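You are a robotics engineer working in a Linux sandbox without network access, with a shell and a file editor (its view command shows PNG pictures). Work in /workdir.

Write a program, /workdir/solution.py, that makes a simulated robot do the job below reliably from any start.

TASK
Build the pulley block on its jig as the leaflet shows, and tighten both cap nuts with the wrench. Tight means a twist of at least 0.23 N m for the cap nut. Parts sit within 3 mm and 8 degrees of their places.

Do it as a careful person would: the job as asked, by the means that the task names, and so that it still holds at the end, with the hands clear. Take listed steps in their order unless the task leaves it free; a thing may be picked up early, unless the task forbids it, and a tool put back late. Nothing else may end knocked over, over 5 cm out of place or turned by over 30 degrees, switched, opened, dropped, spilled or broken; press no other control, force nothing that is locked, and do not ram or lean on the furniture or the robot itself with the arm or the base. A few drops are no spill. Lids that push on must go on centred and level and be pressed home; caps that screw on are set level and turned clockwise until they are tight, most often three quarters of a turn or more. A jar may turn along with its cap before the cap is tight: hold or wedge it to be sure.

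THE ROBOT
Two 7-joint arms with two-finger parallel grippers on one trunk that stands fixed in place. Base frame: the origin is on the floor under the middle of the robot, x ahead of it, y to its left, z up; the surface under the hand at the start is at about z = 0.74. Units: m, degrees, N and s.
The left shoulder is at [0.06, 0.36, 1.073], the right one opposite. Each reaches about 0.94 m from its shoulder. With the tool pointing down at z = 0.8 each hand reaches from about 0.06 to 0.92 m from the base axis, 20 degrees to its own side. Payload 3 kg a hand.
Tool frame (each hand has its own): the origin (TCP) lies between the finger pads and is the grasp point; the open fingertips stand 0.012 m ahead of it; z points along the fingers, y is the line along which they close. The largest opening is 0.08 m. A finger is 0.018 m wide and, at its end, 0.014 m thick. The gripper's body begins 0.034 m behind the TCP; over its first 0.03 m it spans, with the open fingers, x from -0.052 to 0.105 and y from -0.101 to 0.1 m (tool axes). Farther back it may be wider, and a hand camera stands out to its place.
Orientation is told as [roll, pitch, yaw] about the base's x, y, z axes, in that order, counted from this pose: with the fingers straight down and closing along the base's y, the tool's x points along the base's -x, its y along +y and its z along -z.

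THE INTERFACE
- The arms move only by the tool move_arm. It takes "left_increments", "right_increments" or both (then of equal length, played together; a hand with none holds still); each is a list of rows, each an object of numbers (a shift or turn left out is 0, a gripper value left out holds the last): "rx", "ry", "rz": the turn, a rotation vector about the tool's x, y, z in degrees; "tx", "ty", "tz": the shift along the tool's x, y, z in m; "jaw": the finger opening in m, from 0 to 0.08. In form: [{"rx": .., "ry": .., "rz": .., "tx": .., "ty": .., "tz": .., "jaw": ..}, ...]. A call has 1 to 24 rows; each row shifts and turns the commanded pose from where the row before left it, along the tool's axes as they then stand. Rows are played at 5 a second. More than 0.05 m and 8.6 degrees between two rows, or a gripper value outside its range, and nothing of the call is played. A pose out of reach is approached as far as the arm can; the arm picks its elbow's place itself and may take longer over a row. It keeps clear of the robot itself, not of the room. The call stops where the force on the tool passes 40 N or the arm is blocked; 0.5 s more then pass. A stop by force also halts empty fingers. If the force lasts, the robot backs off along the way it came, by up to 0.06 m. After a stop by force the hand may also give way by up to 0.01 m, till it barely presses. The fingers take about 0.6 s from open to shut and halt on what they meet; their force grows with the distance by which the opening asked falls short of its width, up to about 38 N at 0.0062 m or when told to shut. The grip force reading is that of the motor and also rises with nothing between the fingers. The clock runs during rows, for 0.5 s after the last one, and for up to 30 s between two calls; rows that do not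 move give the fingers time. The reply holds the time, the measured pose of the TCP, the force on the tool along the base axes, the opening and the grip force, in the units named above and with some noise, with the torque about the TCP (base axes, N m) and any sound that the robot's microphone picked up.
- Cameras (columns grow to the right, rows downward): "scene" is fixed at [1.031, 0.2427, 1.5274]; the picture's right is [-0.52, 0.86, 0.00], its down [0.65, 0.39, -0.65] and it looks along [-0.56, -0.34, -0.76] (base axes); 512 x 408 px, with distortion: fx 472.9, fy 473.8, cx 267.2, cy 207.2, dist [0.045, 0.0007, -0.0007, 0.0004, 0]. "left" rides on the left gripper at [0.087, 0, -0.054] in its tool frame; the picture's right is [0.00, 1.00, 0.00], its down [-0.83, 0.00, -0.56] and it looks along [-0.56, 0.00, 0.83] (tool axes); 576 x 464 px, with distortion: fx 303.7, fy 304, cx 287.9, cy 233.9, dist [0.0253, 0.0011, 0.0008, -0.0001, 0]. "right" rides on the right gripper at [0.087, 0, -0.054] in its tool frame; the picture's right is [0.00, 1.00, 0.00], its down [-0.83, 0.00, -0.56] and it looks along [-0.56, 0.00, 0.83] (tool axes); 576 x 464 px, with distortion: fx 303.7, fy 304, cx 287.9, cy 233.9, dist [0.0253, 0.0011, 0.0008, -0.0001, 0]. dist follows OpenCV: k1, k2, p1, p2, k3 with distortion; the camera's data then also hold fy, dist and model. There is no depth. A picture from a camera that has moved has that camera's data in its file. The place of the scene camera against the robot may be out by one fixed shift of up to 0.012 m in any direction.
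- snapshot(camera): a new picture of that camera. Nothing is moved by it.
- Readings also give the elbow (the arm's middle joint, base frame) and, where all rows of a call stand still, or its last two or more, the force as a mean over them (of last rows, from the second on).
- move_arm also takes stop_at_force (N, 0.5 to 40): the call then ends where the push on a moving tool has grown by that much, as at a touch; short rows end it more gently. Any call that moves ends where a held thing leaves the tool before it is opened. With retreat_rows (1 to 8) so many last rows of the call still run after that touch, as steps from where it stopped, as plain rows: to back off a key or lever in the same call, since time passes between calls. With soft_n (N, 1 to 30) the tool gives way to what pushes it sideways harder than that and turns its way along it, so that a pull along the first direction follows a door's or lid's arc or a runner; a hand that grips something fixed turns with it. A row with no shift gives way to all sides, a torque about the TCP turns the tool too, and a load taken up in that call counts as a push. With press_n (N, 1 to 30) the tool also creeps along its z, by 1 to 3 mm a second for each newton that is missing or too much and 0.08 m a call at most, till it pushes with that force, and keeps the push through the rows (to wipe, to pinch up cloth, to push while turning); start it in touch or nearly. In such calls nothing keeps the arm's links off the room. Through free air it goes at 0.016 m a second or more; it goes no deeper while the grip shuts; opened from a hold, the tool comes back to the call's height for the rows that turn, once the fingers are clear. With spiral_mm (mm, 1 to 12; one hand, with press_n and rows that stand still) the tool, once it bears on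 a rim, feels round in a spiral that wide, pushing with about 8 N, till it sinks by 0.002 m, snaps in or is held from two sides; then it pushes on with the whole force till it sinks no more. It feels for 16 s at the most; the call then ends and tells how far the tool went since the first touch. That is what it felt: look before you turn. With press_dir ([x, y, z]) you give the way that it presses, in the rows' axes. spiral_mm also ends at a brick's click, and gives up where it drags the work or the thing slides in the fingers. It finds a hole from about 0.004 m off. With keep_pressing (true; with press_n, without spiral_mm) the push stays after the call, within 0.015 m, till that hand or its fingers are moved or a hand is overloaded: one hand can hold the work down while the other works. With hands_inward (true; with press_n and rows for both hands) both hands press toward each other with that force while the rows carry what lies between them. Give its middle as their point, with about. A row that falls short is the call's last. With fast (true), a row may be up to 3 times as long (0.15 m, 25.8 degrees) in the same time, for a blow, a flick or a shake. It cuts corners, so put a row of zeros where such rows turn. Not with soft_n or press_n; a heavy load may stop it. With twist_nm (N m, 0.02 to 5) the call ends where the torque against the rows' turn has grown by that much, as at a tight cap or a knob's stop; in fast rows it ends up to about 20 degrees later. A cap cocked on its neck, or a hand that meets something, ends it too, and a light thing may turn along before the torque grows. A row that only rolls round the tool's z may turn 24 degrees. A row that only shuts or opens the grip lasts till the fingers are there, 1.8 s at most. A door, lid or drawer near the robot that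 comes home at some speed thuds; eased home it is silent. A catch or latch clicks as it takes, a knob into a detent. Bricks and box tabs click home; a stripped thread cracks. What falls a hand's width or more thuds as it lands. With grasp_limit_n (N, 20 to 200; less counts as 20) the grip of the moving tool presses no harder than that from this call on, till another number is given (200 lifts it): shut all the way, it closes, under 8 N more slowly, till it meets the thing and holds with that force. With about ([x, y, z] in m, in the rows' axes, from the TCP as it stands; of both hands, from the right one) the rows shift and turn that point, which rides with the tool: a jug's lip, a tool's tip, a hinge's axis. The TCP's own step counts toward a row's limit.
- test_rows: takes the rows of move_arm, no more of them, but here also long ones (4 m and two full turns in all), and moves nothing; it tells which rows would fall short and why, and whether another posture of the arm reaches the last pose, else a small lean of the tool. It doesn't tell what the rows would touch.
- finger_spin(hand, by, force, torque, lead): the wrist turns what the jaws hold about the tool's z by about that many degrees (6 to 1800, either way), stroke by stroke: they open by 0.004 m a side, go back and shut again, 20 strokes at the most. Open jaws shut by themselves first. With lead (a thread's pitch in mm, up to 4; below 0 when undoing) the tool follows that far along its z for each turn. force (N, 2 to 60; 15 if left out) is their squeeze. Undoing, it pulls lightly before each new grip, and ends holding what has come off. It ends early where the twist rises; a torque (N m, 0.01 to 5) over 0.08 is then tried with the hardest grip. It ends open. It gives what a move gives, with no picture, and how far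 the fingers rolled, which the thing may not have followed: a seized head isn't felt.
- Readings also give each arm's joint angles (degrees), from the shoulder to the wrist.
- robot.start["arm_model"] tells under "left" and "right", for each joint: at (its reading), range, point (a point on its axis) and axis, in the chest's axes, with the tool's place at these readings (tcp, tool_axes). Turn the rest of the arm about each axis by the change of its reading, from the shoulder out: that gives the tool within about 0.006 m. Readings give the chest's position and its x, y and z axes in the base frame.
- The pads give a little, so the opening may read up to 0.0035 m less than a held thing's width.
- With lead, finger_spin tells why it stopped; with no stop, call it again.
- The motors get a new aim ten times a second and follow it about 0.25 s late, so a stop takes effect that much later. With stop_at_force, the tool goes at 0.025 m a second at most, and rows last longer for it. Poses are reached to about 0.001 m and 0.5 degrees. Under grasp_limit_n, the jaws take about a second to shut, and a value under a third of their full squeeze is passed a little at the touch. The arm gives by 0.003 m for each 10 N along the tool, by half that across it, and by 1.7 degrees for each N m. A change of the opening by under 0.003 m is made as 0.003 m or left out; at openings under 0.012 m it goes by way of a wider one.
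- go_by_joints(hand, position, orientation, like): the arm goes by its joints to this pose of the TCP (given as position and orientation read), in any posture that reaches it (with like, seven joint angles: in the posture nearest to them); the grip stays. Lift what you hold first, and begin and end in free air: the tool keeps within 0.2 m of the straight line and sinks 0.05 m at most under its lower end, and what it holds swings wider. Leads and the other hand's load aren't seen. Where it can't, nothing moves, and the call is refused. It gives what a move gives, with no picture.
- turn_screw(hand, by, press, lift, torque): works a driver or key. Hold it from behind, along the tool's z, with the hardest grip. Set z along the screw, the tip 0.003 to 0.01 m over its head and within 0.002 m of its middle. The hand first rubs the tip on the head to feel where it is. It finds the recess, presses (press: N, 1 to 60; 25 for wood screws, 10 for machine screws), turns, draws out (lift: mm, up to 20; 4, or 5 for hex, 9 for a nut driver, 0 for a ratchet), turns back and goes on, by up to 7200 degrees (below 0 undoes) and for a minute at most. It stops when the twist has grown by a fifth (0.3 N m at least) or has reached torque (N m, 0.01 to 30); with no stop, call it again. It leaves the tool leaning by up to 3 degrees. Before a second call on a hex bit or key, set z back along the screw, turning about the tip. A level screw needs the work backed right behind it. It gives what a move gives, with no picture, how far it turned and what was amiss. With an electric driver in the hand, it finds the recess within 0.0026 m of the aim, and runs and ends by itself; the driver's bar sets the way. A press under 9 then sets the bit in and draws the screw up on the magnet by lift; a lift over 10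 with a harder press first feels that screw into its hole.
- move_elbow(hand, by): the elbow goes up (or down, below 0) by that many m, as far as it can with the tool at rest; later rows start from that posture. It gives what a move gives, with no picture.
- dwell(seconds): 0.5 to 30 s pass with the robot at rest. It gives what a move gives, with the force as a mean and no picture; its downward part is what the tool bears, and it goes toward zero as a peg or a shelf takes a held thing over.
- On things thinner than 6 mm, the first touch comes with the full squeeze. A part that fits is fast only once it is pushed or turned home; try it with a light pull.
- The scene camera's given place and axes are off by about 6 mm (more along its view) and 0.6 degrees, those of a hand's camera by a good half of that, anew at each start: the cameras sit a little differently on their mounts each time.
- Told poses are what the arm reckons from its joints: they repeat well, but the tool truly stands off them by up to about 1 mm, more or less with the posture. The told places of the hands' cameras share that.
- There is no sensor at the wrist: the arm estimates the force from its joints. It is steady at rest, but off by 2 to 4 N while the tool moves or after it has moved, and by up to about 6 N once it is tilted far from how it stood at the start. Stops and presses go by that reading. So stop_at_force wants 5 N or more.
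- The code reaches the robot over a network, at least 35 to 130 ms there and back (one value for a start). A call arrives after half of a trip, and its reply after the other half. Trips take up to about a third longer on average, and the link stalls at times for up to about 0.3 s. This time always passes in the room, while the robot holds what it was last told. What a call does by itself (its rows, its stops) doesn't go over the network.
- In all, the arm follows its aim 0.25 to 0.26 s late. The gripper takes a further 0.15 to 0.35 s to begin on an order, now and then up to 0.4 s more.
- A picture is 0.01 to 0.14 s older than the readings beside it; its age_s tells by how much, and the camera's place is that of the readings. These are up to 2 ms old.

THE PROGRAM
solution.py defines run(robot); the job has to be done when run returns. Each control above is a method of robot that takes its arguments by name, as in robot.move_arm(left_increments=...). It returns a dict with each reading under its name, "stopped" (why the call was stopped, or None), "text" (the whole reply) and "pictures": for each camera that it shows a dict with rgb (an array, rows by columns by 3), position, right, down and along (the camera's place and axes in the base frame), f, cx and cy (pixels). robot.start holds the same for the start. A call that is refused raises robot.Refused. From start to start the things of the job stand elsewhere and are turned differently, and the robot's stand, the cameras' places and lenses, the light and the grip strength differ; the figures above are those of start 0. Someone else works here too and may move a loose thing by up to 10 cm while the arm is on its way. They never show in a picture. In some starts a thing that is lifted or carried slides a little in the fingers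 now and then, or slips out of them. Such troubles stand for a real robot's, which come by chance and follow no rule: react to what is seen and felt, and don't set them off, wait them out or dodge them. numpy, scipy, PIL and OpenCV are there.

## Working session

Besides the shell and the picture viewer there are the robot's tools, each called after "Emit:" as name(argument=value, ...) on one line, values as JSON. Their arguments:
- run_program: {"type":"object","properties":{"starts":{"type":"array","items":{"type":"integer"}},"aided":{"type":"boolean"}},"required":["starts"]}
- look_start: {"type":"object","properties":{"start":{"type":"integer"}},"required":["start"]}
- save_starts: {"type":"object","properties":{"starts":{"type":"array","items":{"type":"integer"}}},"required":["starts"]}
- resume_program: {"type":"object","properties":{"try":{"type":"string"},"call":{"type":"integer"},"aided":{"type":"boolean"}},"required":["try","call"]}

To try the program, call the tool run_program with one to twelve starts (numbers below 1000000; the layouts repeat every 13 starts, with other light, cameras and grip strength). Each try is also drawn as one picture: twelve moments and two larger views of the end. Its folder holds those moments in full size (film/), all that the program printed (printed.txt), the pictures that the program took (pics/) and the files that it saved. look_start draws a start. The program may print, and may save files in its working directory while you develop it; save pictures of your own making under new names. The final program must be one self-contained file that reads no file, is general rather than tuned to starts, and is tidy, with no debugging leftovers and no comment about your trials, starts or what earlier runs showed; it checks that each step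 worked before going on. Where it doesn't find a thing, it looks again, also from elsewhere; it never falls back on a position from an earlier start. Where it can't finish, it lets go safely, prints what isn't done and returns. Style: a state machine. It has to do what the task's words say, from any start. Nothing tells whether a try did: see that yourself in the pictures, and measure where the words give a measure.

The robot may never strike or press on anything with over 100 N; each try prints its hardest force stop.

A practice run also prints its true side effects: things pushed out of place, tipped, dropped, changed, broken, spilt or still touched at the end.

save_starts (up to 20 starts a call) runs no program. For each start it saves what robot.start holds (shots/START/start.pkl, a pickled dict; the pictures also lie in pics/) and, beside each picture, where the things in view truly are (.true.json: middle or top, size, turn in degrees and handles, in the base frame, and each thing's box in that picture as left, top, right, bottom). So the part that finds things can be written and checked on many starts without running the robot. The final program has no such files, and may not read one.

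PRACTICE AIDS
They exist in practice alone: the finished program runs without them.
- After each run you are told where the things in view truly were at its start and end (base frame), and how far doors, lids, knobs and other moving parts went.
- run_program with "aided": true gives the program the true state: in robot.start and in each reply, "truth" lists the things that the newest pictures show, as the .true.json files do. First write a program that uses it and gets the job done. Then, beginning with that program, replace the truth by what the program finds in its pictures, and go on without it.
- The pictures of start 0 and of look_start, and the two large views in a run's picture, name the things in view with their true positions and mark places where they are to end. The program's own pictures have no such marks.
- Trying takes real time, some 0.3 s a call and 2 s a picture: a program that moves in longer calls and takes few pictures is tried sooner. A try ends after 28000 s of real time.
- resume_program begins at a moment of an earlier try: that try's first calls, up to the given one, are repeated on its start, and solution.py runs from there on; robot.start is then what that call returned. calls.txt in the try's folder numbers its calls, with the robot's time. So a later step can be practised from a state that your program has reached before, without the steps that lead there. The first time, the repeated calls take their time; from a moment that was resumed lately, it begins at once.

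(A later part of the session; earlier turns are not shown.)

View /tmp/b.png

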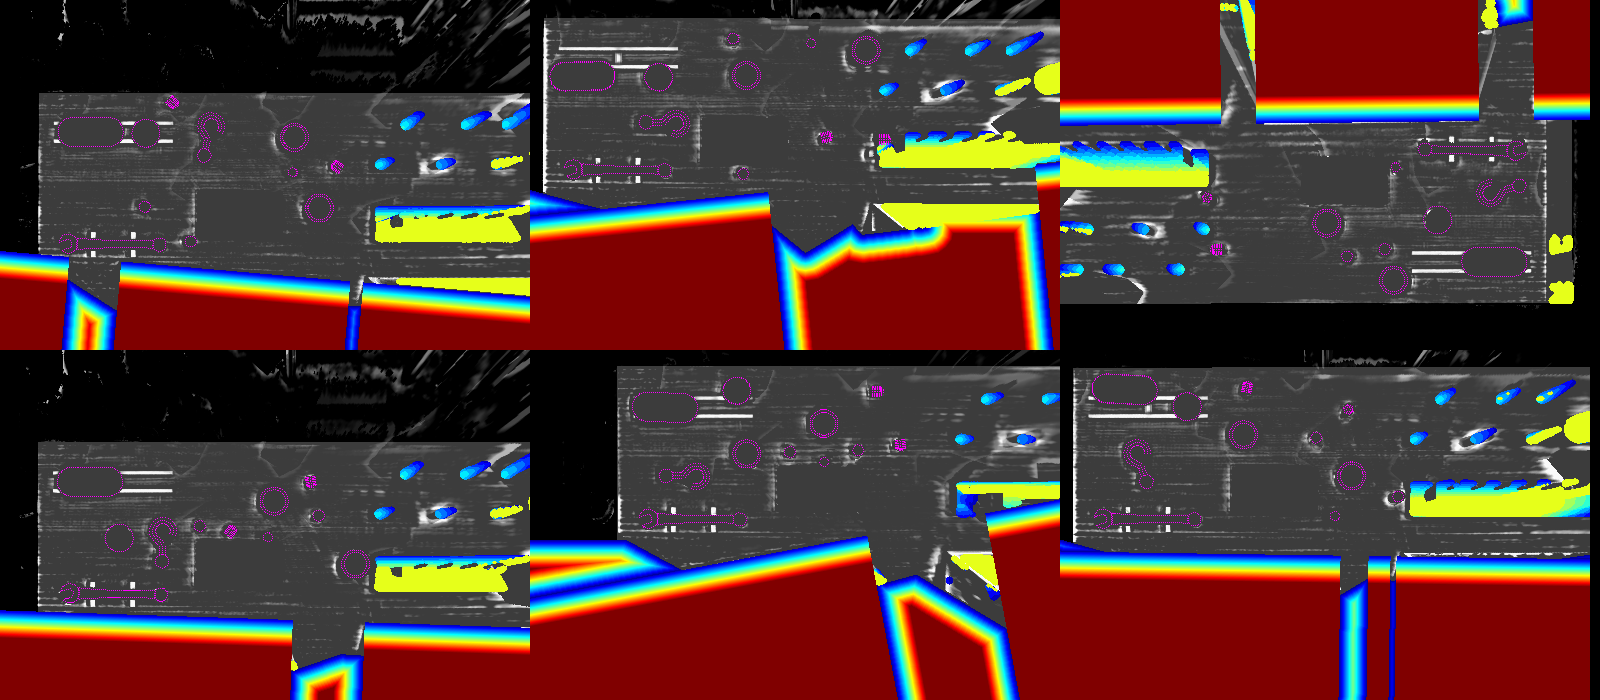

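```bash
cd /workdir; ls; ls src dev; wc -l src/*.py dev/*.py; cat src/a_geometry.py src/b_shapes.py
```

```text
dev
pics
runs
shots
solution.py
src
start0
dev:
ba.py
base.py
base2.py
e1.py
e10.py
e11.py
e2.py
e3.py
e4.py
e5.py
e6.py
e7.py
e8.py
e9.py
hook.py
lib.py
m0.py
m1.py
m2.py
m3.py
m4.py
m5.py
m6.py
m7.py
mk.sh
show.py
t1.py
t2.py
t3.py
t4.py
t5.py
t6.py

src:
a_geometry.py
b_shapes.py
c_vision.py
d_finding.py
e_arm.py
f_bench.py
   276 src/a_geometry.py
   145 src/b_shapes.py
   221 src/c_vision.py
   292 src/d_finding.py
   212 src/e_arm.py
    63 src/f_bench.py
    49 dev/ba.py
    34 dev/base.py
    35 dev/base2.py
    15 dev/e1.py
    24 dev/e10.py
     2 dev/e11.py
    28 dev/e2.py
    39 dev/e3.py
    20 dev/e4.py
    22 dev/e5.py
    16 dev/e6.py
     7 dev/e7.py
    28 dev/e8.py
    12 dev/e9.py
    23 dev/hook.py
   124 dev/lib.py
    13 dev/m0.py
     7 dev/m1.py
    16 dev/m2.py
    18 dev/m3.py
    23 dev/m4.py
    21 dev/m5.py
    28 dev/m6.py
    11 dev/m7.py
     8 dev/show.py
    25 dev/t1.py
     9 dev/t2.py
    11 dev/t3.py
    15 dev/t4.py
    14 dev/t5.py
    15 dev/t6.py
  1921 total
import itertools
from dataclasses import dataclass
from functools import cached_property

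import cv2
import numpy as np
from scipy import ndimage
from scipy.spatial.transform import Rotation

MM = 0.001
EYE = np.eye(4)
UP = np.array([0.0, 0.0, 1.0])
DOWN = np.diag([-1.0, 1.0, -1.0, 1.0])     # the tool's axes with the fingers straight down


# ---------------------------------------------------------------------------
# Poses (4 x 4 matrices; metres and degrees)
# ---------------------------------------------------------------------------

def pose_of(axes=np.eye(3), origin=(0, 0, 0)):
    pose = np.eye(4)
    pose[:3, :3], pose[:3, 3] = axes, origin
    return pose


def shift(x=0.0, y=0.0, z=0.0):
    return pose_of(origin=(x, y, z))


def turn(x=0.0, y=0.0, z=0.0):
    """The turn by a rotation vector."""
    return pose_of(cv2.Rodrigues(np.radians([x, y, z], dtype=float))[0])


def inverse(pose):
    return pose_of(pose[:3, :3].T, -pose[:3, :3].T @ pose[:3, 3])


def apply(pose, points):
    """The points moved by a pose, or by each of a stack of poses."""
    if pose.ndim == 2:
        return np.asarray(points) @ pose[:3, :3].T + pose[:3, 3]
    return points @ pose[:, :3, :3].transpose(0, 2, 1) + pose[:, None, :3, 3]


def steps_as_poses(steps):
    """A stack of poses from rows of a shift and a rotation vector."""
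    poses = np.tile(EYE, (len(steps), 1, 1))
    poses[:, :3, :3] = Rotation.from_rotvec(steps[:, 3:], degrees=True).as_matrix()
    poses[:, :3, 3] = steps[:, :3]
    return poses


def grid_of(reach, spacing):
    """All steps on a grid that reaches so far to both sides, in each of six ways."""
    axes = [np.arange(-np.ceil(far / gap), np.ceil(far / gap) + 1) * gap
            for far, gap in zip(reach, spacing)]
    return np.stack(np.meshgrid(*axes, indexing="ij"), -1).reshape(-1, len(axes))


def nudged(pose, step):
    """The pose shifted by step[:3] and turned by step[3:], in its own axes."""
    return pose @ shift(*step[:3]) @ turn(*step[3:6])


def step_between(first, second):
    """The step with which nudged() leads from the first pose to the second."""
    change = inverse(first) @ second
    return np.r_[change[:3, 3], Rotation.from_matrix(change[:3, :3]).as_rotvec(degrees=True)]


def unit(vectors):
    return vectors / (np.linalg.norm(vectors, axis=-1, keepdims=True) + 1e-12)


def wrap(angle, period=360.0):
    return (angle + period / 2) % period - period / 2


def heading(vector):
    return float(np.degrees(np.arctan2(vector[1], vector[0])))


def tilt_of(pose):
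    """The angle between the pose's z axis and the vertical."""
    return float(np.degrees(np.arccos(np.clip(pose[2, 2], -1, 1))))


def apart(first, second):
    """The level distance between two poses."""
    return float(np.linalg.norm(first[:2, 3] - second[:2, 3]))


# ---------------------------------------------------------------------------
# Solids: each tells its edges as seen from a point, and the distance to it
# ---------------------------------------------------------------------------

def arc(radius, start, end, centre=(0, 0), count=24):
    angles = np.radians(np.linspace(start, end, count))
    return np.c_[np.cos(angles), np.sin(angles)] * radius + centre


def circle(diameter, centre=(0, 0), count=40):
    return arc(diameter / 2, 0, 360, centre, count + 1)[:-1]


def rectangle(x0, x1, y0, y1):
    return np.array([[x0, y0], [x1, y0], [x1, y1], [x0, y1]], float)


def stadium(length, width):
    reach = (length - width) / 2
    return np.vstack([arc(width / 2, -90, 90, (reach, 0)), arc(width / 2, 90, 270, (-reach, 0))])


def along_line(corners, spacing):
    """Evenly spread points on a polyline, and its direction at each."""
    sides = np.diff(corners, axis=0)
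    ends = np.cumsum(np.linalg.norm(sides, axis=1))
    count = max(int(ends[-1] / spacing), 1)
    at = (np.arange(count) + 0.5) * ends[-1] / count
    index = np.searchsorted(ends, at)
    ways = unit(sides[index])
    return corners[index + 1] - ways * (ends[index] - at)[:, None], ways


class Prism:
    """An outline (anticlockwise, in mm) with holes, drawn out from low to high."""

    def __init__(self, outline, low, high, holes=(), shows="top bottom sides", spacing=2.0):
        self.loops = [np.asarray(loop, float) * MM for loop in (outline, *holes)]
        self.low, self.high = low * MM, high * MM
        self.shows, self.spacing = shows, spacing * MM

    @cached_property
    def rims(self):
        points, ways = [np.zeros((0, 3))], [np.zeros((0, 3))]
        for name, z in (("top", self.high), ("bottom", self.low)):
            for loop in self.loops if name in self.shows else ():
                flat, way = along_line(np.vstack([loop, loop[:1]]), self.spacing)
                points.append(np.c_[flat, np.full(len(flat), z)])
                ways.append(np.c_[way, np.zeros(len(flat))])
        return np.vstack(points), np.vstack(ways)

    def edges(self, eye):
        points, ways = self.rims
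        if "sides" not in self.shows:
            return points, ways
        loop = self.loops[0]
        sides = unit(np.roll(loop, -1, 0) - loop)
        facing = np.sum(sides[:, ::-1] * [1, -1] * (eye[:2] - loop), axis=1) > 0
        sharp = np.sum(sides * np.roll(sides, 1, 0), axis=1) < 0.7
        feet = loop[(facing != np.roll(facing, 1)) | (sharp & facing)]
        heights = along_line(np.array([[self.low], [self.high]]), self.spacing)[0]
        upright = np.c_[np.repeat(feet, len(heights), 0), np.tile(heights, (len(feet), 1))]
        return np.vstack([points, upright]), np.vstack([ways, np.tile(UP, (len(upright), 1))])

    @cached_property
    def field(self):
        """The signed distance to the outline on a grid: corner, cell and values."""
        corner = self.loops[0].min(0) - 0.02
        extent = self.loops[0].max(0) + 0.02 - corner
        cell = max(0.2 * MM, extent.max() / 700)
        mask = np.zeros((extent[::-1] / cell).astype(int) + 1, np.uint8)
        cv2.fillPoly(mask, [np.round((loop - corner) / cell * 16).astype(np.int32)
                            for loop in self.loops], 1, shift=4)
        outside, inside = (cv2.distanceTransform(m, cv2.DIST_L2, 5) for m in (1 - mask, mask))
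        return corner, cell, (outside - inside + mask) * cell

    def distance(self, points):
        corner, cell, values = self.field
        at = (points[..., :2] - corner) / cell
        index = np.clip(np.rint(at), 0, np.array(values.shape[::-1]) - 1).astype(int)
        level = values[index[..., 1], index[..., 0]]
        level = level + np.maximum(np.linalg.norm(at - index, axis=-1) - 1, 0) * cell
        upright = np.maximum(self.low - points[..., 2], points[..., 2] - self.high)
        return np.where((level > 0) & (upright > 0), np.hypot(level, upright),
                        np.maximum(level, upright))

    def hull(self, spacing):
        """Points spread over the outer walls."""
        loop = self.loops[0]
        flat = along_line(np.vstack([loop, loop[:1]]), spacing)[0]
        if len(loop) < 10:
            flat = np.vstack([flat, loop])
        heights = np.linspace(self.low, self.high, int((self.high - self.low) / spacing) + 2)
        return np.vstack([np.c_[flat, np.full(len(flat), z)] for z in heights])


class Tube:
    """A round bar bent along a level line (mm)."""

    def __init__(self, line, height, diameter):
        self.line = np.c_[line, np.full(len(line), height)] * MM
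        self.radius = diameter / 2 * MM
        self.points, self.ways = along_line(self.line, 2 * MM)

    def edges(self, eye):
        out = unit(np.cross(self.ways, self.points - eye)) * self.radius
        return np.vstack([self.points + out, self.points - out]), np.vstack([self.ways] * 2)

    def distance(self, points):
        squares = (np.sum(points ** 2, -1)[..., None] - 2 * points @ self.points.T
                   + np.sum(self.points ** 2, -1))
        return np.sqrt(np.maximum(squares.min(-1), 0)) - self.radius

    def hull(self, spacing):
        points, ways = along_line(self.line, spacing)
        out = np.cross(ways, UP)
        return np.vstack([points + way * self.radius for way in (out, -out, UP, -UP)])


class Lines:
    """Edges that show on a surface (polylines, mm); they have no bulk."""

    def __init__(self, *lines, spacing=1.0):
        parts = [along_line(np.asarray(line, float) * MM, spacing * MM) for line in lines]
        self.points, self.ways = map(np.vstack, zip(*parts))

    def edges(self, eye):
        return self.points, self.ways

    def distance(self, points):
        return np.full(points.shape[:-1], np.inf)

    def hull(self, spacing):
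        return self.points[:1]


class Placed:
    """A solid at a pose of its own."""

    def __init__(self, solid, pose):
        self.solid, self.pose, self.back = solid, pose, inverse(pose)

    def edges(self, eye):
        points, ways = self.solid.edges(apply(self.back, eye))
        return apply(self.pose, points), ways @ self.pose[:3, :3].T

    def distance(self, points):
        return self.solid.distance(apply(self.back, points))

    def hull(self, spacing):
        return apply(self.pose, self.solid.hull(spacing))


class Shape:
    """Several solids in one frame."""

    def __init__(self, *solids):
        self.solids = solids

    def edges(self, eye):
        return tuple(map(np.vstack, zip(*(solid.edges(eye) for solid in self.solids))))

    @cached_property
    def corners(self):
        """For each solid, points that span it."""
        return [solid.hull(4 * MM) for solid in self.solids]

    @cached_property
    def hull(self):
        return np.vstack(self.corners)

    @cached_property
    def bounds(self):
        return self.hull.min(0), self.hull.max(0)

    def distance(self, points, within=0.05):
        """Signed distances; those beyond `within` are only lower bounds."""
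        low, high = self.bounds
        gaps = np.max(np.maximum(low - points, points - high), axis=-1)
        near = gaps < within
        if near.any():
            gaps[near] = np.min([solid.distance(points[near]) for solid in self.solids], axis=0)
        return gaps


# ---------------------------------------------------------------------------
# The shapes of the things (mm). A part's origin is the middle of its underside.
# ---------------------------------------------------------------------------

TABLE = 0.74
STUD_SPAN = 36 * MM
STUD_TOP = 79.3 * MM
LEAFLET_SLOPE, LEAFLET_TOP = 1.72, 0.27
ALONG_X = pose_of(np.array([[0, 0, 1], [1, 0, 0], [0, 1, 0]]))     # outline in y and z
ALONG_Y = pose_of(np.array([[1, 0, 0], [0, 0, -1], [0, 1, 0]]))    # outline in x and z


def ring(diameter, hole, low, high, **options):
    return Prism(circle(diameter), low, high, [circle(hole)], **options)


def hexagon(across_flats):
    return circle(across_flats / np.cos(np.pi / 6), count=6)


def wrench_shape():
    along = np.array([12, 25, 60, 110, 140, 165])
    half = np.array([16.5, 14.1, 14.75, 15.6, 18.3, 23.1]) / 2
    handle = np.vstack([np.c_[along, -half], np.c_[along, half][::-1]])
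    slot = [[17.1, -8.6], [-3.3, -8.6], [-7.3, 0], [-3.3, 8.6], [17.1, 8.6]]
    head = Prism(np.vstack([arc(19.1, 50, 310), slot]), 0, 7.7, shows="top")
    return Shape(ring(26.2, 18.7, -6, 6, shows="top sides", spacing=1),
                 Prism(handle, -2.6, 2.4, shows="top"),
                 Placed(head, shift(182.3 * MM) @ turn(z=17.6)))


JIG = Shape(
    Prism(rectangle(-84, 84, -44, 44), 0, 8.2, shows="top", spacing=4),
    Prism(stadium(129.7, 58), 8.2, 23.5, shows="top", spacing=3),
    *[Prism(rectangle(x - 22, x + 22, -43.6, -32.4), 0, 8.5, shows="top", spacing=3)
      for x in (-36, 36)],
    *[Prism(circle(9.8, (x, 0)), 23.5, 78, shows="sides") for x in (-36, 36)],
    *[Prism(circle(7.9, (x, 0)), 78, 79.1, shows="top", spacing=1) for x in (-36, 36)])
LEAFLET = Shape(Placed(Prism(rectangle(-210, 210, 0, 300), -3, 0, shows="top", spacing=6),
                       shift(z=6 * MM) @ turn(x=59.7)))
LEAFLET_FOOT = Shape(Prism(rectangle(-210, 210, 0, 30), 0, 6))
SLEEVE = Shape(ring(17.8, 11.5, 0, 36.4, spacing=1))
SHEAVE = Shape(ring(56.2, 18.5, 13.9, 16.4, shows="top"), ring(46, 18.5, 0, 14, shows=""),
               Prism(circle(56.2), 0, 2.5, shows="top"))
DISC = Shape(ring(55.8, 20.1, 0, 3, shows="top"))
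COLLAR = Shape(ring(21.7, 11.4, 0, 11.6, spacing=1))
HOOK = Shape(ring(27.2, 11.3, 0, 13, spacing=1.5),
             Tube(np.vstack([[[12, 0], [33, 0]], arc(20.8, 132.5, -117.5, (60.3, -2.1))]), 6.5, 12))
PLATE = Shape(Prism(stadium(130.2, 58.2), 0, 4, [circle(10.7, (x, 0)) for x in (-36, 36)],
                    shows="top"))
NUT = Shape(Prism(hexagon(16.8), 0, 16.9, [circle(10.3)], spacing=1),
            Prism(circle(15), 16.9, 18.5, shows="top", spacing=1),
            Prism(circle(8.2), 18.5, 21.4, shows="top", spacing=1))
WRENCH = wrench_shape()

FINGER = Shape(Placed(Prism([[0, 10], [0, -6], [4, -7], [12, -36], [28, -36], [25, -24],
                             [14.5, -4], [14.5, 10]], -9, 9), ALONG_X))
FINGER_BULK = np.vstack([
    Placed(Prism([[0, 12], [0, -34], [27, -34], [26, -24], [14.5, -4], [14.5, 12]], -9, 9),
           ALONG_X).hull(4 * MM)])
HAND_BULK = np.vstack([
    Placed(Prism([[-21, -34], [21, -34], [21, -35], [-21, -35]], -94, 94), ALONG_Y).hull(8 * MM),
    Placed(Prism([[-26, -43], [26, -43], [31, -105], [-31, -105]], -102, 102), ALONG_Y).hull(0.02),
    Placed(Prism([[-53, -37], [-26, -37], [-26, -85], [-53, -85]], -16, 16), ALONG_Y).hull(9 * MM),
    Placed(Prism([[28, -84], [70, -51], [89, -38], [109, -69], [90, -84]], -18, 18),
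           ALONG_Y).hull(9 * MM),
    Prism(circle(120), -290, -105).hull(0.04)])


def fingers_at(tool, opening):
    return [(FINGER, tool @ turn(z=side) @ shift(y=opening / 2)) for side in (0, 180)]


def hand_points(*openings):
    """Points on the outside of the hand, with its fingers at each of these openings."""
    return np.vstack([HAND_BULK] + [(FINGER_BULK + [0, opening / 2, 0]) * [1, side, 1]
                                    for opening in openings for side in (-1, 1)])


def finger_marks(opening):
    """The edges of the pads that the hand's own camera sees."""
    lines = np.array([[[8.6, 9.63, -4], [8.6, 9.63, 7]], [[9.07, 1, 9.69], [9.07, 8.5, 9.69]],
                      [[-6, 8.28, -5.28], [6, 8.28, -5.28]], [[-8.85, 1, -5.1], [-8.85, 7, -5.1]],
                      [[8.7, 14.43, -3], [8.7, 14.43, 7]]]) + [0, opening / 2 / MM, 0]
    return Shape(Lines(*lines, *(lines * [1, -1, 1])))


# ---------------------------------------------------------------------------
# The kinds of part
# ---------------------------------------------------------------------------

def on_side(radius, length):
    return shift(z=radius * MM) @ turn(y=90) @ shift(z=-length / 2 * MM) @ turn(z=90)


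@dataclass(frozen=True, eq=False)
class Kind:
    name: str
    shape: Shape
    colour: str
    level: float        # the height at which it shows best on a map
    share: float        # the share of its edges that pictures of it show at the least
    width: float        # across the grip
    period: float       # the turn about its z axis that brings it onto itself; 0 if it is round
    rests: tuple = (EYE,)       # the ways in which it comes to rest on the table
    rises: tuple = ()           # how much higher it may lie, on rails or rests
    play: tuple = (0.3 * MM, 0.3, 0.3)      # how far it may be off these: in height, roll and pitch

    @cached_property
    def reach(self):
        """How far it extends from its middle."""
        return np.linalg.norm(self.shape.hull - np.mean(self.shape.bounds, axis=0), axis=1).max()

    def shows_yaw(self, pose):
        return self.period > 0 or 45 < tilt_of(pose) < 135


plate = Kind("cheek plate", PLATE, "yellow", 8 * MM, 0.55, 58 * MM, 180,
             rises=(5 * MM, 10 * MM), play=(3 * MM, 4, 2))
wrench = Kind("wrench", WRENCH, "grey", 15 * MM, 0.45, 17 * MM, 360, (shift(z=5.7 * MM),),
              rises=(9 * MM,), play=(0.5 * MM, 0.3, 1))
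hook = Kind("hook", HOOK, "red", 8 * MM, 0.42, 27 * MM, 360, (EYE, shift(z=13 * MM) @ turn(x=180)))
sheave = Kind("sheave", SHEAVE, "pale", 15 * MM, 0.62, 56 * MM, 0)
disc = Kind("disc", DISC, "grey", 8 * MM, 0.55, 56 * MM, 0,
            rises=(5 * MM, 10 * MM), play=(3 * MM, 4, 4))
sleeve = Kind("sleeve", SLEEVE, "yellow", 15 * MM, 0.54, 18 * MM, 0, (EYE, on_side(8.9, 36.4)))
collar = Kind("collar", COLLAR, "dark", 8 * MM, 0.58, 22 * MM, 0, (EYE, on_side(10.9, 11.6)))
nut = Kind("cap nut", NUT, "pale", 15 * MM, 0.25, 19 * MM, 60, (on_side(8.4, 21), EYE))
KINDS = plate, wrench, hook, sheave, disc, sleeve, collar, nut      # the plainest to see come first


@dataclass(eq=False)
class Part:
    kind: Kind
    pose: np.ndarray

    @property
    def body(self):
        return self.kind.shape, self.pose

    @property
    def middle(self):
        return apply(self.pose, np.mean(self.kind.shape.bounds, axis=0))
```

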